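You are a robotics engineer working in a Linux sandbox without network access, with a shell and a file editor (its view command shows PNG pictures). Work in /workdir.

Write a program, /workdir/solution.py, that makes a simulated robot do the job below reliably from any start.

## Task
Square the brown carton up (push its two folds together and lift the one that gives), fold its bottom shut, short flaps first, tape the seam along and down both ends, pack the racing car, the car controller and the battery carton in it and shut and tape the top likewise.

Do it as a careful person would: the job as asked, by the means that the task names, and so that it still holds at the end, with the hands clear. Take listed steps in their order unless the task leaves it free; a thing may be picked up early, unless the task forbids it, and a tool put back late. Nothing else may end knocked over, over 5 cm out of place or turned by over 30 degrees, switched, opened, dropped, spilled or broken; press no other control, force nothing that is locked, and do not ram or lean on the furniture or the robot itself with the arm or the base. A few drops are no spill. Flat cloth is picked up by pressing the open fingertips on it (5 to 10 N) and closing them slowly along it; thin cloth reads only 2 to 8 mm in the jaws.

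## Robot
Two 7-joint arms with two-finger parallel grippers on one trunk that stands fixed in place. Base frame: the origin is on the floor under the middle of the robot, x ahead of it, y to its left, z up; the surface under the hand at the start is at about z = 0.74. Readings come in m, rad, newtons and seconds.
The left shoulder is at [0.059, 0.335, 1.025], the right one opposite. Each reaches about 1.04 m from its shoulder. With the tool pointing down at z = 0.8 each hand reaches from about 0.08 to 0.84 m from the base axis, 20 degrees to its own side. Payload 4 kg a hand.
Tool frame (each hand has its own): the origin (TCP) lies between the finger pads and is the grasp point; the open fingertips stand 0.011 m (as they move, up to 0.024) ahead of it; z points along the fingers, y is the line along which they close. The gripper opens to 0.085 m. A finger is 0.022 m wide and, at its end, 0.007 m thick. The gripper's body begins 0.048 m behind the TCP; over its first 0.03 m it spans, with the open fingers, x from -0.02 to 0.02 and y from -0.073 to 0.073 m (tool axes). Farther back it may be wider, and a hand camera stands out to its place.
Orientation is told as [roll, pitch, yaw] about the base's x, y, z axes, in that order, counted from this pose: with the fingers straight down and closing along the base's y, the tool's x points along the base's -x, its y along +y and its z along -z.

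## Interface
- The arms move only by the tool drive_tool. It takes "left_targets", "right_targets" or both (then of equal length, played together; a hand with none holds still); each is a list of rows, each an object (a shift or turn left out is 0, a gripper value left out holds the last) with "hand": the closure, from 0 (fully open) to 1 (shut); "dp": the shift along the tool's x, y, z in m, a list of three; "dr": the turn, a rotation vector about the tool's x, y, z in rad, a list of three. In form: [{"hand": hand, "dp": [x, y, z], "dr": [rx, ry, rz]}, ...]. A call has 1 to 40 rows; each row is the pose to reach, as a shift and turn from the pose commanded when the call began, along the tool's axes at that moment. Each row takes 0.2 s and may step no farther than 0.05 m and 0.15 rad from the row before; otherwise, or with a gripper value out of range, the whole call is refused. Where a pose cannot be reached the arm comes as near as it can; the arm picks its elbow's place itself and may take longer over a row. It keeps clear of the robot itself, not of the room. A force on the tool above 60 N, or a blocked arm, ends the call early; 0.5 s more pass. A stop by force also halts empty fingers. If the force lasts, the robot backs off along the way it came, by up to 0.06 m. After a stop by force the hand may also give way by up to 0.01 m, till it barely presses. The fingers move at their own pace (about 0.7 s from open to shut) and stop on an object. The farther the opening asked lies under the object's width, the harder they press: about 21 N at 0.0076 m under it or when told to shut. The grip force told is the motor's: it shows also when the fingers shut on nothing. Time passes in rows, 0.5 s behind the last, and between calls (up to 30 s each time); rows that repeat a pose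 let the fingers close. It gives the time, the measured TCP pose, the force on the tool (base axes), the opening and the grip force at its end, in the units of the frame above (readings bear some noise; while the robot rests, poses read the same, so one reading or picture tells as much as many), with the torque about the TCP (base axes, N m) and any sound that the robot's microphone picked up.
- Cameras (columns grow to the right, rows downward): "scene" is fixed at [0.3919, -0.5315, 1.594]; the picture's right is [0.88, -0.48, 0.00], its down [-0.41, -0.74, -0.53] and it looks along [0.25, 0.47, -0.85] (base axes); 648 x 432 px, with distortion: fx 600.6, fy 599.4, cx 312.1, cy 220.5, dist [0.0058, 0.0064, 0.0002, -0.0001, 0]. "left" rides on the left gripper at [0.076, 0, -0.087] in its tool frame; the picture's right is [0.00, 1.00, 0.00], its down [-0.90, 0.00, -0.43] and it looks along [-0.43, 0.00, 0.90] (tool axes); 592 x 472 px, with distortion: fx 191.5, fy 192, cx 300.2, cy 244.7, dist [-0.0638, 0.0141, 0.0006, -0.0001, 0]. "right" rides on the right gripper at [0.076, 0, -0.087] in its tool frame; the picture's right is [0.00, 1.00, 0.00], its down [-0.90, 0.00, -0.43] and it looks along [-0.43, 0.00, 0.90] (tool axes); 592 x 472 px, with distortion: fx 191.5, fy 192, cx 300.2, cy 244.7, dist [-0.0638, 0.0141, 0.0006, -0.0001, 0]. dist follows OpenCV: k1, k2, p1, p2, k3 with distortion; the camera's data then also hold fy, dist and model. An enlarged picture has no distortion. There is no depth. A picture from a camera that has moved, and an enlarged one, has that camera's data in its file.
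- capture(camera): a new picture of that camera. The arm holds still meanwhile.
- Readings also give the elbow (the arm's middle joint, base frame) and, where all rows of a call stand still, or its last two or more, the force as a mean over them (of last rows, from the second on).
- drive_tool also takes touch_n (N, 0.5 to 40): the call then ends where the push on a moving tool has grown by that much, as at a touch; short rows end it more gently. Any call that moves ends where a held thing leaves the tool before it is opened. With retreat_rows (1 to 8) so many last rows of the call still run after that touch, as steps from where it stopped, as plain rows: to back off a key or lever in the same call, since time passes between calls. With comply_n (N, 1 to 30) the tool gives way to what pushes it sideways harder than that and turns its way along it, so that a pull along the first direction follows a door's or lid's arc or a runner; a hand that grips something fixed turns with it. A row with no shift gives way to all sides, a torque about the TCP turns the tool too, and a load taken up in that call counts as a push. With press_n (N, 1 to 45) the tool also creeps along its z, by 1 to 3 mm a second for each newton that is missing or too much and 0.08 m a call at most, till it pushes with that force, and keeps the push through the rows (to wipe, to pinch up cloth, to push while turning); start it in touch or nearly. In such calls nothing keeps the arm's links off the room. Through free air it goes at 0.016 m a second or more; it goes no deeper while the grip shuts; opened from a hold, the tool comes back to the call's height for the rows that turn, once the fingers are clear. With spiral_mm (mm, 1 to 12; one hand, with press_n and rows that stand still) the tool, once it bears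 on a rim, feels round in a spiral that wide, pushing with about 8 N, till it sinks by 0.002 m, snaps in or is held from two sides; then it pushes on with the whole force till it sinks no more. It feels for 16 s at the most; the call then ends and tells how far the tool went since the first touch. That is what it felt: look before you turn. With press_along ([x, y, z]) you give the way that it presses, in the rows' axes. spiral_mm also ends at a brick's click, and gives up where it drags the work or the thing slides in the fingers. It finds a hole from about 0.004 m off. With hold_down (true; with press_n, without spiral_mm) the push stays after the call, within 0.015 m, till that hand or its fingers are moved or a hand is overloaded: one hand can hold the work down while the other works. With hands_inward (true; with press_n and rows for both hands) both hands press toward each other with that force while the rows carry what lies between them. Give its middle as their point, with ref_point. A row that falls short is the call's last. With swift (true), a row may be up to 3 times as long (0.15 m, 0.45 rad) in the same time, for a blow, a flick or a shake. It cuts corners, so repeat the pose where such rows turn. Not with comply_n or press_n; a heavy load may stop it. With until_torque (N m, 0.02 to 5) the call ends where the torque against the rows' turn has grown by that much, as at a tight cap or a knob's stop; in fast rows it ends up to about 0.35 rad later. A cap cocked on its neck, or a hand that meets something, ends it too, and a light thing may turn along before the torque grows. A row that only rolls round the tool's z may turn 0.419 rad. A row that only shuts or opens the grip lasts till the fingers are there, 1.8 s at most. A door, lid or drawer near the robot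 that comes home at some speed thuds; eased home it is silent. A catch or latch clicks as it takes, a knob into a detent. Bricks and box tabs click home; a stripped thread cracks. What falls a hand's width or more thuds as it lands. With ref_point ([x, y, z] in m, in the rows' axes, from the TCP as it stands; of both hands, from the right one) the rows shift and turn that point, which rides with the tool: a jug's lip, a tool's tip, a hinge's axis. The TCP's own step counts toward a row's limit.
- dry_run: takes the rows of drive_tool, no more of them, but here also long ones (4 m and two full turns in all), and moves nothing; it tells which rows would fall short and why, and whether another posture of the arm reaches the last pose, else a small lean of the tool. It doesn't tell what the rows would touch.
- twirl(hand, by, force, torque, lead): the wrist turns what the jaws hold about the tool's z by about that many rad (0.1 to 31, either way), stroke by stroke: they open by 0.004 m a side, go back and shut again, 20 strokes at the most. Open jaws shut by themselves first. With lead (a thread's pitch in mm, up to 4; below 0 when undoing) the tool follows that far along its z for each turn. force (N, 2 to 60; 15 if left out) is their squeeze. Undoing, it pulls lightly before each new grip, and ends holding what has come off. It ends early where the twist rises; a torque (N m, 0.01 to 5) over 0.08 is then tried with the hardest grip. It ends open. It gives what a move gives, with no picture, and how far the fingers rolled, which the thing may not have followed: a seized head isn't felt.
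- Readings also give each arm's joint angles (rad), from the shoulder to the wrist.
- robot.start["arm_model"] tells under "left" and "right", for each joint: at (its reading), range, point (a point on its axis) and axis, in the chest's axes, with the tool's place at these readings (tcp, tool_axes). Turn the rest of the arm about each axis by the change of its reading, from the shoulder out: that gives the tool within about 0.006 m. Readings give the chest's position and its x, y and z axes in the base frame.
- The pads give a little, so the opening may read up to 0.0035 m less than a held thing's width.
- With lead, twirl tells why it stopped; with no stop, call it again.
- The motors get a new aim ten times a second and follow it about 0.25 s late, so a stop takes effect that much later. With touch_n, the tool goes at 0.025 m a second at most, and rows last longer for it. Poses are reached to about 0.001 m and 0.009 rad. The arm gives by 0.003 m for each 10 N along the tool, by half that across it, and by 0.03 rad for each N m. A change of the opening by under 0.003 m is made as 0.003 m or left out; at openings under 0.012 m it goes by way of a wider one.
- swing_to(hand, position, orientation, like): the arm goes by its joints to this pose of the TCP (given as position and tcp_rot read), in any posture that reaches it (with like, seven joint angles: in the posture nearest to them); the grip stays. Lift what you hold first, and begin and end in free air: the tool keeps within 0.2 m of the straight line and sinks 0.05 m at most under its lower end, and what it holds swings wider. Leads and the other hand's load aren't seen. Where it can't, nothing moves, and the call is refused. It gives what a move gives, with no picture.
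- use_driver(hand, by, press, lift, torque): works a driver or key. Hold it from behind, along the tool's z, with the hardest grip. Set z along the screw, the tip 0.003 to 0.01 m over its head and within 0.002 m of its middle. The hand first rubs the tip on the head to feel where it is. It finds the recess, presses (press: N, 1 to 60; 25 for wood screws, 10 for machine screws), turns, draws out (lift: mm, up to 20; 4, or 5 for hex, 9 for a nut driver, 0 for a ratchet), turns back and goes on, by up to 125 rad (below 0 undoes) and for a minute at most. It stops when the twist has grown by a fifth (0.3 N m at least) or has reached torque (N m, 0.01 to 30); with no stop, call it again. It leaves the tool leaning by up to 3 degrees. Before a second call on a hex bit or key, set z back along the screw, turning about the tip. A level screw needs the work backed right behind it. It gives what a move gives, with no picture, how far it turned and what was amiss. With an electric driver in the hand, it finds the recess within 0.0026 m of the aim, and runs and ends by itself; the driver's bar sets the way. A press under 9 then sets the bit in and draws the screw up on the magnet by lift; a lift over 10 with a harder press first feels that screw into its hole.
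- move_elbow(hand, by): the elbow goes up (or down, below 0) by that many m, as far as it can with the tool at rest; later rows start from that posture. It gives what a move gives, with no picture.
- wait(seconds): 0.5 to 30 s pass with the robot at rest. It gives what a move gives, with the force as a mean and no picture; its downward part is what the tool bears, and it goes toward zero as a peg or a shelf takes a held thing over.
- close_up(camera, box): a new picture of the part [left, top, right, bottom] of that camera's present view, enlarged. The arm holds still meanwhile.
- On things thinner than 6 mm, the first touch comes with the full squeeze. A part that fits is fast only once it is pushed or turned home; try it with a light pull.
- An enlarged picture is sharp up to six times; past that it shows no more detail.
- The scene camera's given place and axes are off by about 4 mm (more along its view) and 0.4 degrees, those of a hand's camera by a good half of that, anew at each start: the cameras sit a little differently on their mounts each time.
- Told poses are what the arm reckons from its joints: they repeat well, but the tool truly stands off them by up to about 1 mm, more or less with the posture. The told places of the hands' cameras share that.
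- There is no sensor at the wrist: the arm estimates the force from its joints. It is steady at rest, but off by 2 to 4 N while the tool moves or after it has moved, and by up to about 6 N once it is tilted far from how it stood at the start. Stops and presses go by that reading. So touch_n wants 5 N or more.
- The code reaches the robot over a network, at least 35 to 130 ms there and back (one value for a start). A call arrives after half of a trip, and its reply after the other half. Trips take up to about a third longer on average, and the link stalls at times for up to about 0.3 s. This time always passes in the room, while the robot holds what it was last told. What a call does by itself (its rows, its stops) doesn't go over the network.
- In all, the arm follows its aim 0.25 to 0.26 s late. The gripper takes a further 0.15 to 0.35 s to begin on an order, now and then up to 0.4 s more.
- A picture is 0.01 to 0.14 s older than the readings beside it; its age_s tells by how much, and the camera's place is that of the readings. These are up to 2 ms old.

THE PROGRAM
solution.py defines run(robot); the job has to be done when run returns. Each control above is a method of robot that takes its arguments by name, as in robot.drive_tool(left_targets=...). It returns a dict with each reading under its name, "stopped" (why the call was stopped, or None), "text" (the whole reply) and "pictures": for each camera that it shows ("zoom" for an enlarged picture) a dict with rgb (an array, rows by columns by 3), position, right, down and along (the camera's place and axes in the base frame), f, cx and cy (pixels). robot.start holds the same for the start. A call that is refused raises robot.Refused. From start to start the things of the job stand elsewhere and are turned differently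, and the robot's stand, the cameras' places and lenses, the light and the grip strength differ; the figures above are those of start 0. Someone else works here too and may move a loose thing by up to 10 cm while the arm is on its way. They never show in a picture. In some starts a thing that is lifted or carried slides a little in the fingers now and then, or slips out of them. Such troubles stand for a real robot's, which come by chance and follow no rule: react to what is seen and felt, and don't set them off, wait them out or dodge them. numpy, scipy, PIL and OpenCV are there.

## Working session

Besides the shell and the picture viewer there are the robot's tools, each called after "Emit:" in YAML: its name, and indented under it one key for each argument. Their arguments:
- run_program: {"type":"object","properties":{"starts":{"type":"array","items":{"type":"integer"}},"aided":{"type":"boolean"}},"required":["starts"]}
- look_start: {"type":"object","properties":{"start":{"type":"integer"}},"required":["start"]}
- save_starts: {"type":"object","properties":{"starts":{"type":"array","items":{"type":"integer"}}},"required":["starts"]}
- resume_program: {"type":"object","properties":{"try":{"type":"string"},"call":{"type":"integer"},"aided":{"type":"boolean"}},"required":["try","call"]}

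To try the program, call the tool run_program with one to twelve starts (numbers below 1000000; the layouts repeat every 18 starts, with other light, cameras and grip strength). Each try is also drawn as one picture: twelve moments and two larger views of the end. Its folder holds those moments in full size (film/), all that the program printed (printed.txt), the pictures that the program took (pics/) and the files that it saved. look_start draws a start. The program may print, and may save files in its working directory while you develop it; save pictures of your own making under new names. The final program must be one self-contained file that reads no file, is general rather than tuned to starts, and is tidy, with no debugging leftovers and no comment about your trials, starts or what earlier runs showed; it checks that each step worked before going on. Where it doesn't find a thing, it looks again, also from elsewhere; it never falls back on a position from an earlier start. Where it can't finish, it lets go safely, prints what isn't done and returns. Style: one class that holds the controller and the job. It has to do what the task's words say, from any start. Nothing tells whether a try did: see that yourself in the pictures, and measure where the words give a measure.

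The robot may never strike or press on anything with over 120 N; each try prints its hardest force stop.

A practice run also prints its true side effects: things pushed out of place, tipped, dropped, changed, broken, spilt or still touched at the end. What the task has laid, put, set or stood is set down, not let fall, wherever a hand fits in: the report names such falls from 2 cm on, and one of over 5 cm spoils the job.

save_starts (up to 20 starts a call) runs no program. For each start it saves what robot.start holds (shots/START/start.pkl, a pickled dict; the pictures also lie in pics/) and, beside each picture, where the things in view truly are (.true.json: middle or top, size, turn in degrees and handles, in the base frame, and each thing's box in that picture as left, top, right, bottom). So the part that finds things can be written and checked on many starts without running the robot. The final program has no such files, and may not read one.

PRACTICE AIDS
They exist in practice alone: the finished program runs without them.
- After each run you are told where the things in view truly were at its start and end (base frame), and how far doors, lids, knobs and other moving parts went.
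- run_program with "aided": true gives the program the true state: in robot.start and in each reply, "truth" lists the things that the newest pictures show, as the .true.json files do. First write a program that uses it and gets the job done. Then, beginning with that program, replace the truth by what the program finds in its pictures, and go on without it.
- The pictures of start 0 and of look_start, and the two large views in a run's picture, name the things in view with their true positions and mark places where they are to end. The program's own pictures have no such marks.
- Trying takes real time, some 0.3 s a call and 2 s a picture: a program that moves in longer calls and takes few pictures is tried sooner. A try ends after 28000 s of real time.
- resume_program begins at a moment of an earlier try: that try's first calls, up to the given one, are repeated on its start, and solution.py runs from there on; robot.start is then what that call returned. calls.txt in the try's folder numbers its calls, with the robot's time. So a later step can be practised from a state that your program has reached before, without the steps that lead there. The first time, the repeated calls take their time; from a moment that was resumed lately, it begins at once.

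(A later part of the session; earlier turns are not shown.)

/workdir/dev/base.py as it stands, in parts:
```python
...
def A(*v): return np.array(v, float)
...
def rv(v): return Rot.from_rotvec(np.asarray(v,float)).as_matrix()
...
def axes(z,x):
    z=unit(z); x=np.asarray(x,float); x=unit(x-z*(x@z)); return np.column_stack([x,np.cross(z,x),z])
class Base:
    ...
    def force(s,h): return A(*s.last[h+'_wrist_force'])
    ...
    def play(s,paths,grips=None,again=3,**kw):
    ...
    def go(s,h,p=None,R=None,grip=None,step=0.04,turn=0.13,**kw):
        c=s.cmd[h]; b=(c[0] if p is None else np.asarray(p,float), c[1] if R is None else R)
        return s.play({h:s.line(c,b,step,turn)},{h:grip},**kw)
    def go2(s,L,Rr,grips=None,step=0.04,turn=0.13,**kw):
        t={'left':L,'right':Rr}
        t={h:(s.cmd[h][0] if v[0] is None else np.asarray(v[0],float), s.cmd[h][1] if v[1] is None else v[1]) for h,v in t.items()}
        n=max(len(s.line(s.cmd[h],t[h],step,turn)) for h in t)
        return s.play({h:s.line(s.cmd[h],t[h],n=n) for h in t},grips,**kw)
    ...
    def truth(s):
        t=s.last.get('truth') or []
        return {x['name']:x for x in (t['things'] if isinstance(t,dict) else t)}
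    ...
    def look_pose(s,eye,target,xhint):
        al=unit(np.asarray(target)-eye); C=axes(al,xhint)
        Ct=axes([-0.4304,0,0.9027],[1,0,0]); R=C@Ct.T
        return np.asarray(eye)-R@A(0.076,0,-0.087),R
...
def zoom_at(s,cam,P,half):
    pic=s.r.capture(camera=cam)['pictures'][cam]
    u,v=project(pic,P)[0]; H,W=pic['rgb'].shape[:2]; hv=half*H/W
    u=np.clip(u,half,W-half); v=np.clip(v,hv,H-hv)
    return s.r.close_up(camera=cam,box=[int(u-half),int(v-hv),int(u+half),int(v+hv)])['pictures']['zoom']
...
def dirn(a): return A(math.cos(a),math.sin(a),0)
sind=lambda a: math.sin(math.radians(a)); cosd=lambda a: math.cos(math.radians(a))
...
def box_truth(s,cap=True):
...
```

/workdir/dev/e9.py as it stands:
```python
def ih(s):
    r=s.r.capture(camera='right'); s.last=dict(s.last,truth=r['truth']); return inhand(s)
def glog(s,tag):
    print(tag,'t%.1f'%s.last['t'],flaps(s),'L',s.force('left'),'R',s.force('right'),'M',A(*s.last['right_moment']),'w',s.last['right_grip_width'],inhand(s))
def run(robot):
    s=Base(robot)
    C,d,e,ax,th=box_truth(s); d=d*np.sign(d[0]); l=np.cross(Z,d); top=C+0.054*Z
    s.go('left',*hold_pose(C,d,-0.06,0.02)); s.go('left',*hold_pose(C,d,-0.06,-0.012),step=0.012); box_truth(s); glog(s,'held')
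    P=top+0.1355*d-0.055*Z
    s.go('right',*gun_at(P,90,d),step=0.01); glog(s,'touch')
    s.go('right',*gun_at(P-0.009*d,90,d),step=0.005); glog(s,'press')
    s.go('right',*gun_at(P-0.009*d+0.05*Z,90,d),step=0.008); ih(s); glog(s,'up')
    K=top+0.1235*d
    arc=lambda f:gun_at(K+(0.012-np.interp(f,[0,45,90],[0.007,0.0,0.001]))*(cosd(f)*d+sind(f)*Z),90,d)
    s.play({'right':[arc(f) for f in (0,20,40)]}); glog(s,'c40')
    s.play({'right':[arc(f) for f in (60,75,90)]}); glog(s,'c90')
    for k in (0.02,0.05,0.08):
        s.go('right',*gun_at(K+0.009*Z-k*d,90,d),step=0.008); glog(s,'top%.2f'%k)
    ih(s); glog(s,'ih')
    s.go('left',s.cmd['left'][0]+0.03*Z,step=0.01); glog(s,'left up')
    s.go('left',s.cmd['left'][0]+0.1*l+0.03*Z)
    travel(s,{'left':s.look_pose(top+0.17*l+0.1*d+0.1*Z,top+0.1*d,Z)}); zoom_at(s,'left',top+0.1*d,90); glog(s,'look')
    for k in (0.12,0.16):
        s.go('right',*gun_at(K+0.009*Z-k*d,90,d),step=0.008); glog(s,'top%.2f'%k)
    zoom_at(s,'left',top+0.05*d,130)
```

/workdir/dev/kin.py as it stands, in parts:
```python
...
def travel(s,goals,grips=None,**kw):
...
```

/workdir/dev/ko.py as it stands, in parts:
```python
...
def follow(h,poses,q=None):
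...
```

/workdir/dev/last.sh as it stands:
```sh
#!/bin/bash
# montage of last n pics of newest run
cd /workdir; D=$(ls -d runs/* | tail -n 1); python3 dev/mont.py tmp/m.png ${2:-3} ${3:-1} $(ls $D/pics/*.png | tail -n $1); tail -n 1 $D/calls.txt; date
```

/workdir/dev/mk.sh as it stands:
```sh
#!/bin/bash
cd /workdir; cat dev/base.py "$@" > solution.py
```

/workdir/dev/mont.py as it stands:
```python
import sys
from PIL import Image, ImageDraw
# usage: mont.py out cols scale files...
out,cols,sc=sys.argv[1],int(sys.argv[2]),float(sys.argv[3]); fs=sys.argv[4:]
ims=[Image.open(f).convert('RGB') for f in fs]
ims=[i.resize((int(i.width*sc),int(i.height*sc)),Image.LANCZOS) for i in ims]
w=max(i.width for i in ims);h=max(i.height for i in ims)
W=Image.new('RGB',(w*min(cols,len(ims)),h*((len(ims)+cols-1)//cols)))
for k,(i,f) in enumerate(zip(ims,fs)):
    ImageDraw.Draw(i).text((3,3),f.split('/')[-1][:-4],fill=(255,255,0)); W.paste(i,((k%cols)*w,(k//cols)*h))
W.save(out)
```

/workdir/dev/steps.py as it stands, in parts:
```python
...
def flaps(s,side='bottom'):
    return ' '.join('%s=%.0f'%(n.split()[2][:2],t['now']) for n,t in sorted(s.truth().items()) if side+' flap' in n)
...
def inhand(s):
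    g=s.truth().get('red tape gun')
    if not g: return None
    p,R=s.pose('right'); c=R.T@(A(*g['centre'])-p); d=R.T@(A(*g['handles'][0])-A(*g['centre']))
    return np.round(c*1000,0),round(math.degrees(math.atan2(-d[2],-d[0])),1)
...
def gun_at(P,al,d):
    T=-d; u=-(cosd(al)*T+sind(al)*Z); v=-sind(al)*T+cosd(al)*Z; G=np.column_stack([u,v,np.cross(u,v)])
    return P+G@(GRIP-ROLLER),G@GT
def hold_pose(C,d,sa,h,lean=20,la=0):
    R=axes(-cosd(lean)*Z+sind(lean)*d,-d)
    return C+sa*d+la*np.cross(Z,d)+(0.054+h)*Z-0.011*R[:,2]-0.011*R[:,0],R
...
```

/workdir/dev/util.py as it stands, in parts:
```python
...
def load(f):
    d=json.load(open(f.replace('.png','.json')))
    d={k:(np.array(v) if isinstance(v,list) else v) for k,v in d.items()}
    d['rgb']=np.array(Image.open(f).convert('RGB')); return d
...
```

View /workdir/runs/032_start13/film.png

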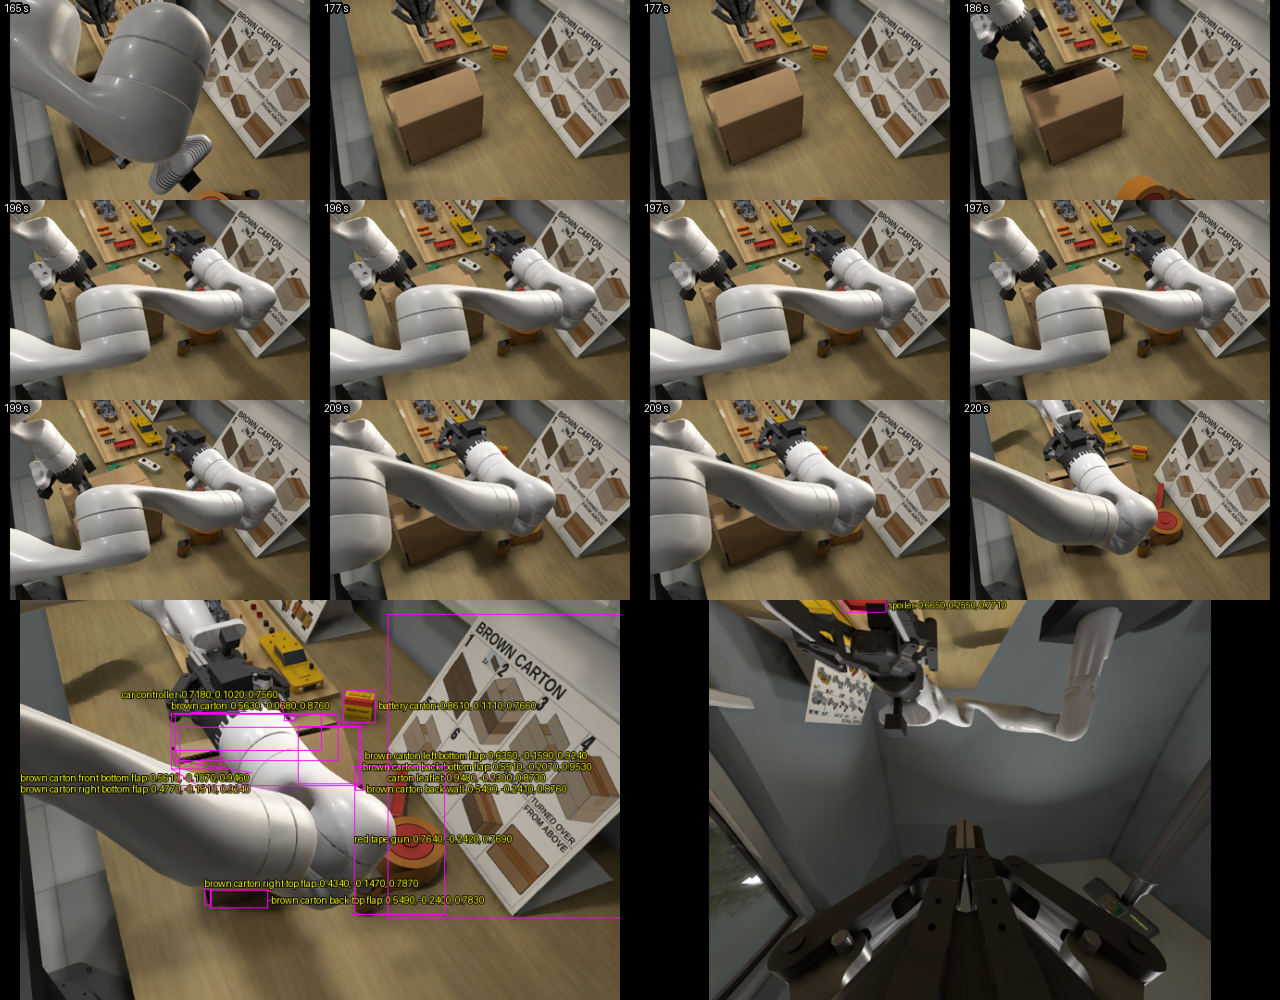

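```bash
cd /workdir; head -n 5 runs/032_start13/printed.txt; sed -n 94,120p runs/032_start13/calls.txt; ls runs/032_start13/pics
```

```text
held t198.7 ba=90 fr=90 le=90 ri=90 L [ 1.1  0.4 18.4] R [0.9 2.8 0.2] M [-0.36 -0.33 -0.03] w 0.0 (array([291., -71., -96.]), -90.0)
touch t199.9 ba=90 fr=90 le=90 ri=90 L [ 0.7  0.3 18.5] R [-0.8  3.  -0.3] M [-0.14 -0.2  -0.21] w 0.0 (array([ 286., -101.,  -94.]), -90.0)
press t200.9 ba=90 fr=90 le=90 ri=90 L [ 0.8  0.1 18.4] R [-0.1  4.2  1.3] M [-0.36 -0.19 -0.08] w 0.0 (array([ 285., -110.,  -94.]), -90.0)
up t203.1 ba=90 fr=90 le=90 ri=90 L [ 0.8  0.3 18.3] R [-0.6  3.1 -1.8] M [ 0.06 -0.3  -0.41] w 0.0 (array([ 336., -109.,  -94.]), -90.0)
c40 t204.3 ba=90 fr=90 le=90 ri=90 L [ 0.8  0.1 18.2] R [ 1.6  2.8 -0.2] M [-0.27 -0.17 -0.06] w 0.0 (array([ 348., -104.,  -94.]), -90.0)
94 165.3 s drive_tool
95 165.4 s capture
96 168.8 s drive_tool
97 170.2 s drive_tool
98 171.8 s drive_tool
99 176.5 s drive_tool
100 178.1 s drive_tool
101 178.2 s capture
102 178.2 s capture
103 186.3 s drive_tool
104 187.2 s drive_tool
105 189.0 s drive_tool
106 190.8 s drive_tool
107 190.9 s capture
108 194.5 s drive_tool
109 196.4 s drive_tool
110 196.5 s capture
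111 196.5 s capture
112 197.5 s drive_tool
113 198.7 s drive_tool
114 198.8 s capture
115 199.9 s drive_tool
116 200.9 s drive_tool
117 203.1 s drive_tool
118 203.1 s capture
119 204.3 s drive_tool
120 205.5 s drive_tool
149_right.json
149_right.png
150_scene.json
150_scene.png
153_scene.json
153_scene.png
157_right.json
157_right.png
164_right.json
164_right.png
169_left.json
169_left.png
170_zoom.json
170_zoom.png
173_left.json
173_left.png
174_zoom.json
174_zoom.png
```

```bash
cd /workdir; python3 - <<'EOF'
s=open('dev/e9.py').read()
s=s.replace("""    P=top+0.1355*d-0.055*Z
""","""    P=top+0.1355*d-0.055*Z
    ih(s); glog(s,'start')
    travel(s,{'right':gun_at(P+0.04*d-0.2*l+0.02*Z,80,d)}); ih(s); glog(s,'carried')
    if s.last['right_grip_width']<0.01: return
    s.go('right',*gun_at(P+0.03*d,90,d)); ih(s); glog(s,'there')
""").replace("s.go('left',s.cmd['left'][0]+0.1*l+0.03*Z)","s.go('left',s.cmd['left'][0]+0.06*Z); s.go('left',s.cmd['left'][0]+0.12*l)")
open('dev/e9.py','w').write(s)
EOF
dev/mk.sh dev/kin.py dev/steps.py dev/e9.py
```

```text
(no output)
```

Emit:
resume_program:
  try: "031_start13"
  call: 107
  aided: true

```text
start 13: the program ran to its end; ended at 224 s after 30 calls; force stops 0; side effects: parcel gun is still touched; picture: runs/033_start13/film.png
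truly, at the start (base frame, m): brown carton middle [0.652, -0.14, 0.742], turned -82.0 degrees; racing car middle [0.596, 0.073, 0.758], turned 126.0 degrees; brown carton inside top [0.608, -0.146, 0.828], turned -82.0 degrees; car controller middle [0.718, 0.102, 0.756], turned 115.0 degrees; battery carton middle [0.861, 0.111, 0.766], turned 143.0 degrees; brown carton back bottom flap middle [0.584, -0.321, 0.752], turned to 0.0 degrees (shut 90.0, open 0.0); brown carton front bottom flap middle [0.559, -0.153, 0.742], turned to 0.0 degrees (shut 90.0, open 0.0); brown carton left bottom flap middle [0.558, -0.118, 0.749], turned to 0.0 degrees (shut 90.0, open 0.0); brown carton right bottom flap middle [0.593, -0.356, 0.745], turned to -0.0 degrees (shut 90.0, open 0.0); brown carton back wall middle [0.677, -0.308, 0.752], turned to 178.0 degrees (shut 90.0, open 0.0); brown carton left wall middle [0.647, -0.105, 0.749], turned to 2.0 degrees (shut 90.0, open 0.0); brown carton right wall middle [0.682, -0.343, 0.745], turned to 2.0 degrees (shut 90.0, open 0.0); spoiler middle [0.665, 0.255, 0.771], turned -90.0 degrees; lamp bar middle [0.62, 0.328, 0.76], turned -90.0 degrees; brown carton back top flap middle [0.77, -0.294, 0.752], turned to 0.0 degrees (shut 90.0, open 0.0); brown carton left top flap middle [0.736, -0.092, 0.749], turned to 0.0 degrees (shut 90.0, open 0.0)
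truly, at the end (base frame, m): brown carton middle [0.48, -0.081, 0.876], turned -175.0 degrees; brown carton inside top [0.488, -0.167, 0.921], turned -175.0 degrees; car controller middle [0.718, 0.102, 0.756], turned 115.0 degrees; battery carton middle [0.861, 0.111, 0.766], turned 143.0 degrees; red tape gun middle [0.503, -0.165, 1.082], turned 98.0 degrees; brown carton left bottom flap middle [0.565, -0.16, 0.923], turned to 90.0 degrees (shut 90.0, open 0.0); brown carton front bottom flap middle [0.484, -0.124, 0.927], turned to 90.2 degrees (shut 90.0, open 0.0); brown carton left wall middle [0.608, -0.157, 0.876], turned to 89.4 degrees (shut 90.0, open 0.0); brown carton back bottom flap middle [0.49, -0.211, 0.927], turned to 90.2 degrees (shut 90.0, open 0.0); brown carton front top flap middle [0.48, -0.081, 0.783], turned to -0.2 degrees (shut 90.0, open 0.0); brown carton back wall middle [0.494, -0.254, 0.876], turned to 90.6 degrees (shut 90.0, open 0.0); brown carton right wall middle [0.366, -0.179, 0.876], turned to 89.4 degrees (shut 90.0, open 0.0); brown carton back top flap middle [0.494, -0.253, 0.783], turned to 1.7 degrees (shut 90.0, open 0.0); brown carton right top flap middle [0.366, -0.178, 0.787], turned to -0.0 degrees (shut 90.0, open 0.0); carton leaflet middle [0.946, -0.23, 0.873], turned -92.0 degrees
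truly, parts that move: brown carton back bottom flap turns from 90 (shut) to 0 (open) degrees: 0 at the start, 0 to 90.3 on the way, 90.2 at the end; brown carton front bottom flap turns from 90 (shut) to 0 (open) degrees: 0 at the start, 0 to 90.3 on the way, 90.2 at the end; brown carton left bottom flap turns from 90 (shut) to 0 (open) degrees: 0 at the start, 0 to 90 on the way, 90 at the end; brown carton right bottom flap turns from 90 (shut) to 0 (open) degrees: -0 at the start, -0 to 90 on the way, 90 at the end; brown carton back wall turns from 90 (shut) to 0 (open) degrees: 178 at the start, 88.1 to 178 on the way, 90.6 at the end; brown carton left wall turns from 90 (shut) to 0 (open) degrees: 2 at the start, 2 to 91.9 on the way, 89.4 at the end; brown carton right wall turns from 90 (shut) to 0 (open) degrees: 2 at the start, 2 to 91.9 on the way, 89.4 at the end; brown carton back top flap turns from 90 (shut) to 0 (open) degrees: 0 at the start, -0.5 to 3.9 on the way, 1.7 at the end
90 L [ 1.   0.8 20.3] R [-0.2  2.3 -3.1] M [-0.54  0.02 -0.16] w 0.022 (array([ 37., -17.,   1.]), 0.9)
start t193.1 ba=90 fr=90 le=90 ri=90 L [ 1.   0.8 20.3] R [-0.2  2.3 -3.1] M [-0.54  0.02 -0.16] w 0.022 (array([ 37., -17.,   1.]), 0.9)
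carried t196.3 ba=90 fr=90 le=90 ri=90 L [ 1.9  0.6 21.1] R [ 0.  2. -4.] M [-0.46 -0.13 -0.15] w 0.022 (array([ 40., -17.,   3.]), 5.0)
there t199.0 ba=90 fr=90 le=90 ri=90 L [ 2.   0.7 21. ] R [ 0.4  3.8 -5.4] M [-0.23 -0.17 -0.03] w 0.022 (array([ 40., -17.,   3.]), 5.4)
touch t201.0 ba=90 fr=90 le=90 ri=90 L [ 2.1  0.6 21. ] R [-0.4  4.8 -2.8] M [-0.44 -0.14 -0.06] w 0.022 (array([ 40., -17.,   3.]), 4.7)
press t202.0 ba=90 fr=90 le=90 ri=90 L [ 2.1  0.7 21. ] R [ 3.9  2.6 -4.6] M [ 0.05 -0.69 -0.04] w 0.022 (array([ 40., -18.,   4.]), 5.2)
up t204.1 ba=90 fr=90 le=90 ri=90 L [ 1.9  0.7 21. ] R [ 3.4  2.8 -4.7] M [-0.15 -0.64 -0.22] w 0.022 (array([ 39., -18.,   3.]), 5.2)
c40 t205.7 ba=90 fr=90 le=90 ri=90 L [ 1.9  0.5 21. ] R [-0.4  3.6 -5. ] M [-0.22 -0.08 -0.23] w 0.022 (array([ 40., -17.,   3.]), 5.3)
c90 t206.9 ba=90 fr=90 le=90 ri=90 L [ 2.   0.6 21. ] R [ 0.8  4.1 -4.9] M [-0.05 -0.11  0.05] w 0.022 (array([ 40., -18.,   4.]), 5.9)
NOTE t208.1 ['heard: rip']
top0.02 t208.1 ba=90 fr=90 le=90 ri=90 L [ 2.4  0.4 20.9] R [0.  3.7 3.4] M [-0.13 -0.05 -0.29] w 0.022 (array([ 40., -17.,   4.]), 5.0)
NOTE t209.4 ['heard: rip']
top0.05 t209.4 ba=90 fr=90 le=90 ri=90 L [ 2.1  0.5 21. ] R [1.5 2.6 2.4] M [ 0.01 -0.03 -0.04] w 0.022 (array([ 40., -17.,   3.]), 5.1)
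NOTE t210.8 ['heard: rip']
top0.08 t210.8 ba=90 fr=90 le=90 ri=90 L [ 2.2  0.5 20.9] R [1.2 2.2 3.8] M [-0.13 -0.04 -0.08] w 0.022 (array([ 39., -17.,   4.]), 5.3)
ih t210.8 ba=90 fr=90 le=90 ri=90 L [ 2.2  0.5 20.9] R [1.2 2.2 3.8] M [-0.13 -0.04 -0.08] w 0.022 (array([ 39., -17.,   4.]), 5.3)
NOTE t212.7 ['stopped in row 4 (left hand): the held thing left the tool; the commanded pose is now the measured one']
left up t213.6 ba=90 fr=90 le=90 ri=90 L [ 0.9 -0.8  0.6] R [ 0.7  1.9 -3.8] M [-0.19 -0.18 -0.04] w 0.022 (array([ 39., -18.,   4.]), 5.1)
look t219.9 ba=90 fr=90 le=90 ri=90 L [-0.4 -1.5 -0.6] R [ 0.   2.7 -3.8] M [-0.34 -0.17 -0.2 ] w 0.022 (array([ 40., -18.,   4.]), 5.1)
top0.12 t221.9 ba=90 fr=90 le=90 ri=90 L [-0.4 -1.3 -0.6] R [-1.   3.4 -2.9] M [-0.02 -0.05 -0.21] w 0.022 (array([ 39., -17.,   3.]), 5.1)
top0.16 t223.5 ba=90 fr=90 le=90 ri=90 L [-0.4 -1.4 -0.5] R [ 1.2  4.3 -1. ] M [-0.23  0.09  0.01] w 0.022 (array([ 40., -18.,   3.]), 5.6)
```

```bash
cd /workdir; dev/last.sh 4 2 1.2
```

```text
137 223.6 s close_up
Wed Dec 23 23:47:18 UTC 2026
```

View /workdir/tmp/m.png

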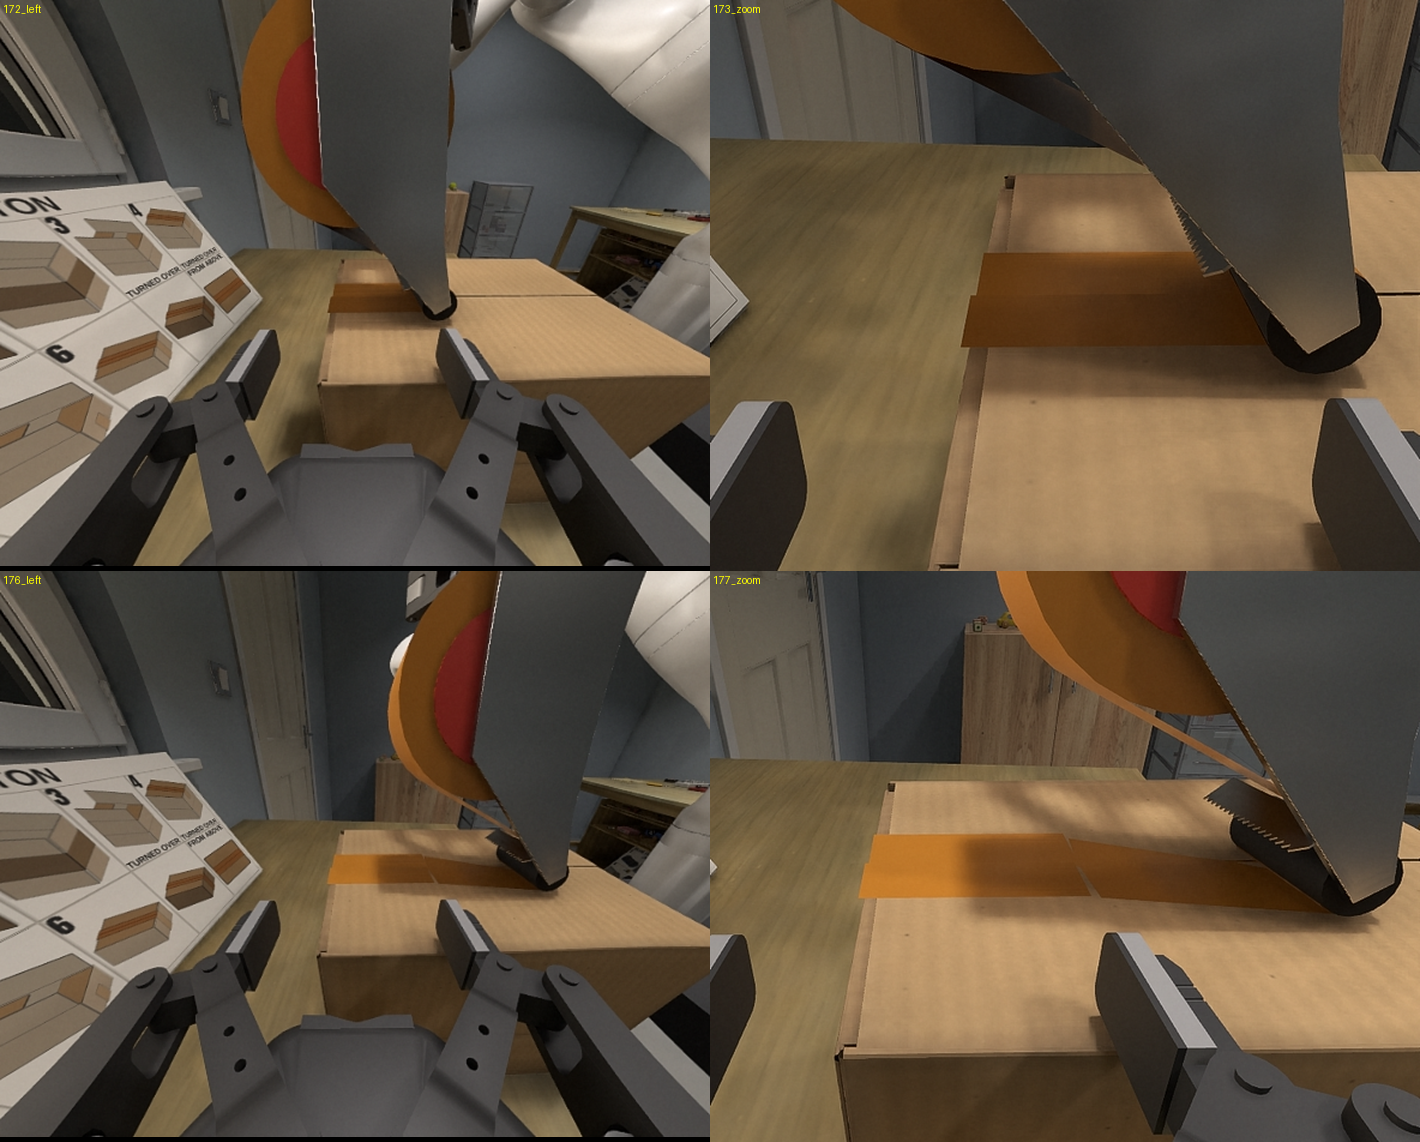

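```bash
cd /workdir; sed -n 106,120p runs/033_start13/calls.txt
cat > dev/e9.py <<'EOF'
def ih(s):
    r=s.r.capture(camera='right'); s.last=dict(s.last,truth=r['truth']); return inhand(s)
def glog(s,tag):
    print(tag,'t%.1f'%s.last['t'],'rip' if 'rip' in s.last['text'] else '','L',s.force('left'),'R',s.force('right'),'M%.2f'%s.last['right_moment'][1],'w',s.last['right_grip_width'],inhand(s))
def run(robot):
    s=Base(robot); s.note=lambda:None
    C,d,e,ax,th=box_truth(s); d=d*np.sign(d[0]); l=np.cross(Z,d); top=C+0.054*Z
    s.go('left',*hold_pose(C,d,-0.06,-0.012),step=0.012); b=math.radians(ih(s)[1]); glog(s,'held')
    if s.last['right_grip_width']<0.01: return
    def gun(P,al):
        p,R=gun_at(P,al,d); R2=R@rv(Y*-b); return p,R2
    P=top+0.1355*d-0.075*Z
    s.go('right',*gun(P+0.02*d,100),step=0.01); ih(s); print(s.truth()['red tape gun']['centre'],C); glog(s,'near')
    for k,o in enumerate((0.009,0.012,0.015,0.018,0.021)):
        s.go('right',*gun(P-o*d+k*0.013*Z,100),step=0.005); s.go('right',*gun(P-o*d+(k+1)*0.013*Z,100),step=0.004); glog(s,'o%.3f'%o)
        if 'rip' in s.last['text'] or s.last['right_grip_width']>0.024: break
    s.go('right',*gun(P-o*d+0.068*Z,100),step=0.008); glog(s,'up')
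    K=top+0.1235*d
    arc=lambda f:gun(K+(0.012-np.interp(f,[0,45,90],[o,0.004,0.003]))*(cosd(f)*d+sind(f)*Z),100)
    s.play({'right':[arc(f) for f in (0,20,40)]}); glog(s,'c40')
    s.play({'right':[arc(f) for f in (60,75,90)]}); glog(s,'c90')
    s.go('right',*gun(K+0.009*Z-0.08*d,90),step=0.008); glog(s,'top')
    s.go('left',s.cmd['left'][0]+0.08*Z); s.go('left',s.cmd['left'][0]+0.14*l)
    travel(s,{'left':s.look_pose(top+0.15*l+0.22*d+0.06*Z,top+0.12*d,Z)}); zoom_at(s,'left',top+0.11*d,110); glog(s,'look')
EOF
dev/mk.sh dev/kin.py dev/steps.py dev/e9.py
```

```text
106 190.8 s drive_tool
107 190.9 s capture
108 191.0 s capture
109 192.0 s drive_tool
110 193.1 s drive_tool
111 193.2 s capture
112 193.3 s capture
113 196.3 s drive_tool
114 196.4 s capture
115 199.0 s drive_tool
116 199.1 s capture
117 201.0 s drive_tool
118 202.0 s drive_tool
119 204.1 s drive_tool
120 204.4 s capture
```

```bash
cd /workdir; sed -i 's/R@rv(Y\*-b)/R@rv(Y*b)/' dev/e9.py; dev/mk.sh dev/kin.py dev/steps.py dev/e9.py
```

```text
(no output)
```

Emit:
resume_program:
  try: "033_start13"
  call: 116
  aided: true

```text
start 13: the program crashed; ended at 222 s after 15 calls; force stops 0; side effects: parcel gun is still touched; picture: runs/034_start13/film.png
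truly, at the start (base frame, m): brown carton middle [0.652, -0.14, 0.742], turned -82.0 degrees; racing car middle [0.596, 0.073, 0.758], turned 126.0 degrees; brown carton inside top [0.608, -0.146, 0.828], turned -82.0 degrees; car controller middle [0.718, 0.102, 0.756], turned 115.0 degrees; battery carton middle [0.861, 0.111, 0.766], turned 143.0 degrees; brown carton back bottom flap middle [0.584, -0.321, 0.752], turned to 0.0 degrees (shut 90.0, open 0.0); brown carton front bottom flap middle [0.559, -0.153, 0.742], turned to 0.0 degrees (shut 90.0, open 0.0); brown carton left bottom flap middle [0.558, -0.118, 0.749], turned to 0.0 degrees (shut 90.0, open 0.0); brown carton right bottom flap middle [0.593, -0.356, 0.745], turned to -0.0 degrees (shut 90.0, open 0.0); brown carton back wall middle [0.677, -0.308, 0.752], turned to 178.0 degrees (shut 90.0, open 0.0); brown carton left wall middle [0.647, -0.105, 0.749], turned to 2.0 degrees (shut 90.0, open 0.0); brown carton right wall middle [0.682, -0.343, 0.745], turned to 2.0 degrees (shut 90.0, open 0.0); spoiler middle [0.665, 0.255, 0.771], turned -90.0 degrees; lamp bar middle [0.62, 0.328, 0.76], turned -90.0 degrees; brown carton back top flap middle [0.77, -0.294, 0.752], turned to 0.0 degrees (shut 90.0, open 0.0); brown carton left top flap middle [0.736, -0.092, 0.749], turned to 0.0 degrees (shut 90.0, open 0.0)
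truly, at the end (base frame, m): brown carton middle [0.482, -0.081, 0.876], turned -176.0 degrees; brown carton inside top [0.488, -0.168, 0.921], turned -176.0 degrees; battery carton middle [0.861, 0.111, 0.766], turned 143.0 degrees; red tape gun middle [0.58, -0.159, 1.081], turned -167.0 degrees; brown carton front bottom flap middle [0.485, -0.124, 0.927], turned to 90.3 degrees (shut 90.0, open 0.0); brown carton left top flap middle [0.608, -0.159, 0.787], turned to 1.1 degrees (shut 90.0, open 0.0); brown carton back bottom flap middle [0.49, -0.211, 0.927], turned to 90.3 degrees (shut 90.0, open 0.0); brown carton back wall middle [0.493, -0.254, 0.876], turned to 90.5 degrees (shut 90.0, open 0.0); brown carton right bottom flap middle [0.409, -0.174, 0.923], turned to 90.0 degrees (shut 90.0, open 0.0); brown carton back top flap middle [0.493, -0.254, 0.783], turned to 0.6 degrees (shut 90.0, open 0.0); brown carton right wall middle [0.366, -0.177, 0.876], turned to 89.5 degrees (shut 90.0, open 0.0); brown carton right top flap middle [0.366, -0.177, 0.787], turned to -0.0 degrees (shut 90.0, open 0.0); carton leaflet middle [0.946, -0.23, 0.873], turned -92.0 degrees; spoiler middle [0.665, 0.255, 0.771], turned -90.0 degrees; lamp bar middle [0.62, 0.328, 0.76], turned -90.0 degrees
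truly, parts that move: brown carton back bottom flap turns from 90 (shut) to 0 (open) degrees: 0 at the start, 0 to 90.3 on the way, 90.3 at the end; brown carton front bottom flap turns from 90 (shut) to 0 (open) degrees: 0 at the start, 0 to 90.3 on the way, 90.3 at the end; brown carton left bottom flap turns from 90 (shut) to 0 (open) degrees: 0 at the start, 0 to 90 on the way, 90 at the end; brown carton right bottom flap turns from 90 (shut) to 0 (open) degrees: -0 at the start, -0 to 90 on the way, 90 at the end; brown carton back wall turns from 90 (shut) to 0 (open) degrees: 178 at the start, 88.1 to 178 on the way, 90.5 at the end; brown carton left wall turns from 90 (shut) to 0 (open) degrees: 2 at the start, 2 to 91.9 on the way, 89.5 at the end; brown carton right wall turns from 90 (shut) to 0 (open) degrees: 2 at the start, 2 to 91.9 on the way, 89.5 at the end; brown carton back top flap turns from 90 (shut) to 0 (open) degrees: 0 at the start, 0 to 3.9 on the way, 0.6 at the end
held t199.9 rip L [ 3.3 -0.2 30.5] R [-2.   3.6 -5.2] M-0.15 w 0.022 (array([ 38., -18.,   2.]), 1.5)
[0.715, -0.147, 0.984] [ 0.4875 -0.1682  0.876 ]
near t202.1 rip L [ 3.4 -0.3 30.2] R [-0.5  3.  -3.9] M-0.16 w 0.022 (array([ 38., -17.,   2.]), 1.7)
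o0.009 t205.4 rip L [ 3.  -0.1 30.6] R [ 4.6  1.4 -4.7] M-0.78 w 0.0223 (array([ 38., -18.,   2.]), 2.1)
up t207.4 rip L [ 3.  -0.2 30.6] R [ 3.3  2.9 -4.1] M-0.62 w 0.0223 (array([ 38., -19.,   2.]), 2.1)
c40 t208.6 rip L [ 3.1 -0.1 30.6] R [ 2.   2.4 -2.2] M-0.31 w 0.022 (array([ 39., -18.,   2.]), 2.9)
c90 t209.7 rip L [ 2.9 -0.2 30.6] R [ 1.6  3.6 -2.6] M-0.37 w 0.022 (array([ 39., -17.,   1.]), 2.2)
top t213.1 rip L [ 3.3 -0.3 30.4] R [0.4 2.6 1.8] M-0.09 w 0.022 (array([ 39., -18.,   1.]), 1.2)
travel left short by 0.018686186569358033
[0.19, 1.733, -1.279, 0.017, -0.283, 1.834, 1.799] [-0.586, 0.894, -0.62, 1.419, -1.023, 1.503, -1.026]
short
```

```bash
cd /workdir
python3 - <<'EOF'
s=open('dev/e9.py').read()
s=s.replace("'rip' in","'heard: rip' in").replace("s.go('left',*hold_pose(C,d,-0.06,-0.012),step=0.012); ","").replace("top+0.15*l+0.22*d+0.06*Z,top+0.12*d,Z","top+0.2*l+0.19*d+0.06*Z,top+0.19*d,Z")
open('dev/e9.py','w').write(s)
EOF
dev/mk.sh dev/kin.py dev/steps.py dev/e9.py
```

```text
(no output)
```

Emit:
resume_program:
  try: "033_start13"
  call: 116
  aided: true

```text
start 13: the program ran to its end; ended at 222 s after 18 calls; force stops 0; side effects: parcel gun is still touched; picture: runs/035_start13/film.png
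truly, at the start (base frame, m): brown carton middle [0.652, -0.14, 0.742], turned -82.0 degrees; racing car middle [0.596, 0.073, 0.758], turned 126.0 degrees; brown carton inside top [0.608, -0.146, 0.828], turned -82.0 degrees; car controller middle [0.718, 0.102, 0.756], turned 115.0 degrees; battery carton middle [0.861, 0.111, 0.766], turned 143.0 degrees; brown carton back bottom flap middle [0.584, -0.321, 0.752], turned to 0.0 degrees (shut 90.0, open 0.0); brown carton front bottom flap middle [0.559, -0.153, 0.742], turned to 0.0 degrees (shut 90.0, open 0.0); brown carton left bottom flap middle [0.558, -0.118, 0.749], turned to 0.0 degrees (shut 90.0, open 0.0); brown carton right bottom flap middle [0.593, -0.356, 0.745], turned to -0.0 degrees (shut 90.0, open 0.0); brown carton back wall middle [0.677, -0.308, 0.752], turned to 178.0 degrees (shut 90.0, open 0.0); brown carton left wall middle [0.647, -0.105, 0.749], turned to 2.0 degrees (shut 90.0, open 0.0); brown carton right wall middle [0.682, -0.343, 0.745], turned to 2.0 degrees (shut 90.0, open 0.0); spoiler middle [0.665, 0.255, 0.771], turned -90.0 degrees; lamp bar middle [0.62, 0.328, 0.76], turned -90.0 degrees; brown carton back top flap middle [0.77, -0.294, 0.752], turned to 0.0 degrees (shut 90.0, open 0.0); brown carton left top flap middle [0.736, -0.092, 0.749], turned to 0.0 degrees (shut 90.0, open 0.0)
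truly, at the end (base frame, m): brown carton middle [0.48, -0.081, 0.876], turned -175.0 degrees; brown carton inside top [0.488, -0.167, 0.921], turned -175.0 degrees; battery carton middle [0.861, 0.111, 0.766], turned 143.0 degrees; red tape gun middle [0.579, -0.16, 1.081], turned -173.0 degrees; brown carton left wall middle [0.608, -0.157, 0.876], turned to 89.4 degrees (shut 90.0, open 0.0); brown carton left bottom flap middle [0.565, -0.16, 0.923], turned to 90.0 degrees (shut 90.0, open 0.0); brown carton left top flap middle [0.608, -0.157, 0.787], turned to 1.1 degrees (shut 90.0, open 0.0); brown carton front bottom flap middle [0.484, -0.124, 0.927], turned to 90.3 degrees (shut 90.0, open 0.0); brown carton back bottom flap middle [0.49, -0.211, 0.927], turned to 90.3 degrees (shut 90.0, open 0.0); brown carton front top flap middle [0.48, -0.081, 0.783], turned to -0.1 degrees (shut 90.0, open 0.0); brown carton right bottom flap middle [0.409, -0.175, 0.923], turned to 90.0 degrees (shut 90.0, open 0.0); brown carton back wall middle [0.494, -0.254, 0.876], turned to 90.6 degrees (shut 90.0, open 0.0); brown carton back top flap middle [0.494, -0.253, 0.783], turned to 1.7 degrees (shut 90.0, open 0.0); brown carton right wall middle [0.366, -0.179, 0.876], turned to 89.4 degrees (shut 90.0, open 0.0); spoiler middle [0.665, 0.255, 0.771], turned -90.0 degrees; carton leaflet middle [0.946, -0.23, 0.873], turned -92.0 degrees
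truly, parts that move: brown carton back bottom flap turns from 90 (shut) to 0 (open) degrees: 0 at the start, 0 to 90.3 on the way, 90.3 at the end; brown carton front bottom flap turns from 90 (shut) to 0 (open) degrees: 0 at the start, 0 to 90.3 on the way, 90.3 at the end; brown carton left bottom flap turns from 90 (shut) to 0 (open) degrees: 0 at the start, 0 to 90 on the way, 90 at the end; brown carton right bottom flap turns from 90 (shut) to 0 (open) degrees: -0 at the start, -0 to 90 on the way, 90 at the end; brown carton back wall turns from 90 (shut) to 0 (open) degrees: 178 at the start, 90.5 to 178 on the way, 90.6 at the end; brown carton left wall turns from 90 (shut) to 0 (open) degrees: 2 at the start, 2 to 89.5 on the way, 89.4 at the end; brown carton right wall turns from 90 (shut) to 0 (open) degrees: 2 at the start, 2 to 89.5 on the way, 89.4 at the end; brown carton back top flap turns from 90 (shut) to 0 (open) degrees: 0 at the start, 0 to 2.3 on the way, 1.7 at the end
held t199.1  L [ 1.9  0.6 21.1] R [-1.8  3.  -5. ] M-0.14 w 0.022 (array([ 38., -17.,   2.]), 1.6)
[0.715, -0.147, 0.985] [ 0.4875 -0.1682  0.876 ]
near t200.6  L [ 2.   0.5 21. ] R [-1.5  1.1 -4.9] M-0.22 w 0.022 (array([ 38., -17.,   1.]), 1.5)
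o0.009 t203.8  L [ 2.   0.6 21.2] R [ 2.9  2.9 -4.1] M-0.80 w 0.0223 (array([ 38., -19.,   1.]), 2.2)
o0.012 t206.0 rip L [ 1.8  0.7 21.2] R [ 4.6  3.6 -6. ] M-0.86 w 0.0229 (array([ 38., -19.,   1.]), 2.1)
up t207.8 rip L [ 1.8  0.6 21.2] R [ 3.3  3.1 -6.2] M-0.87 w 0.0229 (array([ 38., -19.,   2.]), 2.2)
c40 t208.9  L [ 2.1  0.4 21.1] R [ 2.   1.6 -3.7] M-0.29 w 0.022 (array([ 39., -18.,   2.]), 3.0)
c90 t210.1  L [ 1.8  0.6 21.2] R [ 2.   2.9 -2.7] M-0.37 w 0.022 (array([ 40., -18.,   2.]), 2.8)
top t213.5 rip L [ 2.2  0.4 20.8] R [1.1 4.3 2.8] M-0.06 w 0.022 (array([ 39., -17.,   1.]), 1.4)
look t222.0  L [-0.2 -2.2 -1.2] R [ 0.   2.1 -4.9] M-0.09 w 0.022 (array([ 39., -17.,   1.]), 1.4)
```

```bash
cd /workdir; dev/last.sh 2 2 1.2
```

```text
134 222.1 s close_up
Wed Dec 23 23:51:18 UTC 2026
```

View /workdir/tmp/m.png

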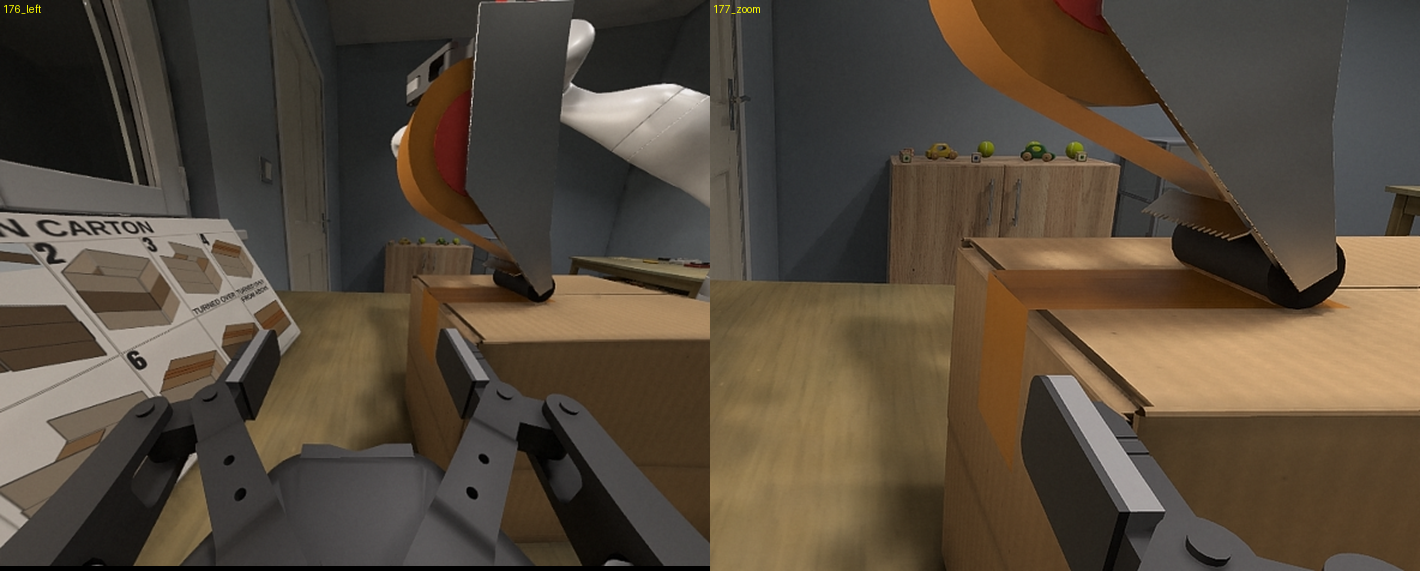

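```bash
cd /workdir
cat dev/ko.py; python3 - <<'EOF'
import pickle
s=pickle.load(open('/workdir/shots/13/start.pkl','rb'))
print(s['arm_model']['right']['range']); print(s['arm_model']['right']['point'])
import json
t=json.load(open('/workdir/shots/13/pics/000_scene.true.json'))
for x in (t['things'] if isinstance(t,dict) else t):
    if 'gun' in x['name'] or x['name']=='brown carton' or 'inside' in x['name']: print(x)
print(s['text'][:3000])
EOF
```

```text
import sys,pickle; sys.path.insert(0,'/workdir/dev')
from base import *
exec(open('/workdir/dev/kin.py').read())
st=pickle.load(open('/workdir/shots/0/start.pkl','rb'))
K={k:Kin(st['arm_model'][k],A(*st['chest position']),st['chest axes']) for k in ('left','right')}
Q0={k:K[k].at.copy() for k in K}
Z=A(0,0,1); X=A(1,0,0); Y=A(0,1,0)
def follow(h,poses,q=None):
    if q is None: q=K[h].best(*poses[0],Q0[h])
    if q is None: return None
    out=[]
    for p,R in poses:
        q,n=K[h].ik(p,R,q,0.03)
        if n>1e-3: return None
        out.append(q)
    return np.array(out)
[[-3.05433, 3.05433], [-2.19911, 2.19911], [-3.05433, 3.05433], [0.03491, 2.53073], [-3.05433, 3.05433], [-2.04204, 2.04204], [-3.05433, 3.05433]]
[[0.06, -0.33, -0.1284], [0.0575, -0.3348, 0.0], [0.153, -0.3909, 0.179], [0.2479, -0.437, 0.3611], [0.407, -0.3023, 0.3557], [0.4895, -0.236, 0.3514], [0.4897, -0.2357, 0.184]]
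{'name': 'brown carton', 'centre': [0.652, -0.14, 0.742], 'size': [0.24, 0.101, 0.004], 'yaw': -82.0, 'tilt': 0, 'foot_top_z': [0.74, 0.743]}
{'name': 'brown carton inside', 'top': [0.608, -0.146, 0.828], 'size': [0.228, 0.158], 'yaw': -82.0}
t: 0.0
left_position: [0.4317, 0.1593, 1.0933]
left_tcp_rot: [0.0, 0.0, 0.002]
left_wrist_force: [0.0, 0.0, 0.0]
left_moment: [0.0, 0.0, 0.0]
left_grip_width: 0.0853
left_grip_force: 0.0
left_joint angles: [0.012, 0.279, -0.567, 1.426, 0.148, 1.48, 2.566]
left_elbow: [0.172, 0.335, 1.4301]
right_position: [0.49, -0.2353, 1.0668]
right_tcp_rot: [0.0, -0.002, 0.0]
right_wrist_force: [0.0, 0.0, 0.0]
right_moment: [0.0, 0.0, 0.0]
right_grip_width: 0.0853
right_grip_force: 0.0
right_joint angles: [-0.475, 0.553, -1.187, 1.389, 0.51, 1.529, 2.466]
right_elbow: [0.248, -0.4369, 1.3859]
chest position: [0.0003, -0.0001, 1.0248]
chest axes: [[1.0, 0.0004, 0.0], [-0.0004, 1.0, 0.0], [0.0, 0.0, 1.0]]
```

```bash
cd /workdir; cat > tmp/k1.py <<'EOF'
exec(open('/workdir/dev/ko.py').read()); exec(open('/workdir/dev/steps.py').read())
C=A(0.4875,-0.168,0.876); d=dirn(math.radians(5)); top=C+0.054*Z; K2=top-0.1235*d
for al in (40,30,20,10,0):
    poses=[gun_at(top+0.012*Z+(0.04-0.16*k/10)*d,90+(al-90)*k/10,d) for k in range(11)]+[gun_at(K2-0.004*d-0.012*k*Z,al,d) for k in range(6)]
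    q=follow('right',poses,A(-0.586,0.894,-0.62,1.419,-1.023,1.503,-1.026))
    print(al,None if q is None else q[-1],poses[-1][0])
EOF
python3 tmp/k1.py
```

```text
40 [-1.1498  0.9295 -0.658   2.4293 -0.7257  1.1464  0.5601] [ 0.2443 -0.1893  1.0103]
30 [-1.1987  1.0233 -0.6334  2.4733 -0.6455  1.0509  0.771 ] [ 0.2218 -0.1912  0.9879]
20 None [ 0.2035 -0.1928  0.9619]
10 None [ 0.19   -0.194   0.9332]
0 None [ 0.1817 -0.1948  0.9025]
```

```bash
cd /workdir; cat > dev/e10.py <<'EOF'
def ih(s):
    r=s.r.capture(camera='right'); s.last=dict(s.last,truth=r['truth']); return inhand(s)
def heard(s): return ' '.join(l for l in s.last['text'].split('\n') if l.startswith(('heard','stopped')))[:60]
def glog(s,tag):
    print(tag,'t%.1f'%s.last['t'],heard(s),'L',s.force('left'),'R',s.force('right'),'M%.2f'%s.last['right_moment'][1],'w',s.last['right_grip_width'],inhand(s))
def run(robot):
    s=Base(robot); s.note=lambda:None
    C,d,e,ax,th=box_truth(s); d=d*np.sign(d[0]); l=np.cross(Z,d); top=C+0.054*Z
    b=math.radians(ih(s)[1]); glog(s,'held')
    if s.last['right_grip_width']<0.01: return
    def gun(P,al):
        p,R=gun_at(P,al,d); return p,R@rv(Y*b)
    s.go('right',*gun(top+0.009*Z+0.04*d,90)); glog(s,'press')
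    s.play({'right':[gun(top+0.009*Z+(0.04-0.13*k/14)*d,90-35*k/14) for k in range(1,15)]}); glog(s,'top')
    RL=axes(-cosd(20)*Z-sind(20)*l,l); hold=lambda h:(top+0.065*d+0.01*l+h*Z-0.011*RL[:,2]+0.011*RL[:,0],RL)
    travel(s,{'left':(hold(0.08)[0]+0.1*l,RL)}); s.go('left',*hold(0.03)); s.go('left',*hold(-0.008),step=0.01); glog(s,'hold')
    sh=A(0.06,0.03,0)
    s.go2((s.cmd['left'][0]+sh,None),(s.cmd['right'][0]+sh,None),step=0.008)
    C,d,e,ax,th=box_truth(s); d=d*np.sign(d[0]); l=np.cross(Z,d); top=C+0.054*Z; print(C,d); glog(s,'moved')
    K=top-0.1235*d
    s.play({'right':[gun(K+0.009*Z+0.03*(1-k/8)*d,55-45*k/8) for k in range(1,9)]}); glog(s,'edge')
    arc=lambda f:gun(K+(0.012-np.interp(f,[0,90],[0.003,0.005]))*(-sind(f)*d+cosd(f)*Z),10)
    s.play({'right':[arc(f) for f in (15,30,45,60,75,90)]}); glog(s,'corner')
    for k in (0.02,0.04,0.06):
        s.go('right',*gun(K-0.007*d-k*Z,10),step=0.006); glog(s,'down')
    for al in (25,35,42,48,54,60):
        s.go('right',*gun(K-0.007*d-k*Z,al),turn=0.05); glog(s,'al%d'%al)
    s.go('right',*gun(K-0.04*d-k*Z,al),step=0.005); ih(s); glog(s,'off')
    s.go('left',s.cmd['left'][0]+0.06*Z); s.go('left',s.cmd['left'][0]+0.12*l)
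    travel(s,{'left':s.look_pose(top+0.17*l-0.19*d+0.08*Z,top-0.13*d-0.03*Z,Z)}); zoom_at(s,'left',top-0.13*d-0.03*Z,110); glog(s,'look')
EOF
dev/mk.sh dev/kin.py dev/steps.py dev/e10.py
```

```text
(no output)
```

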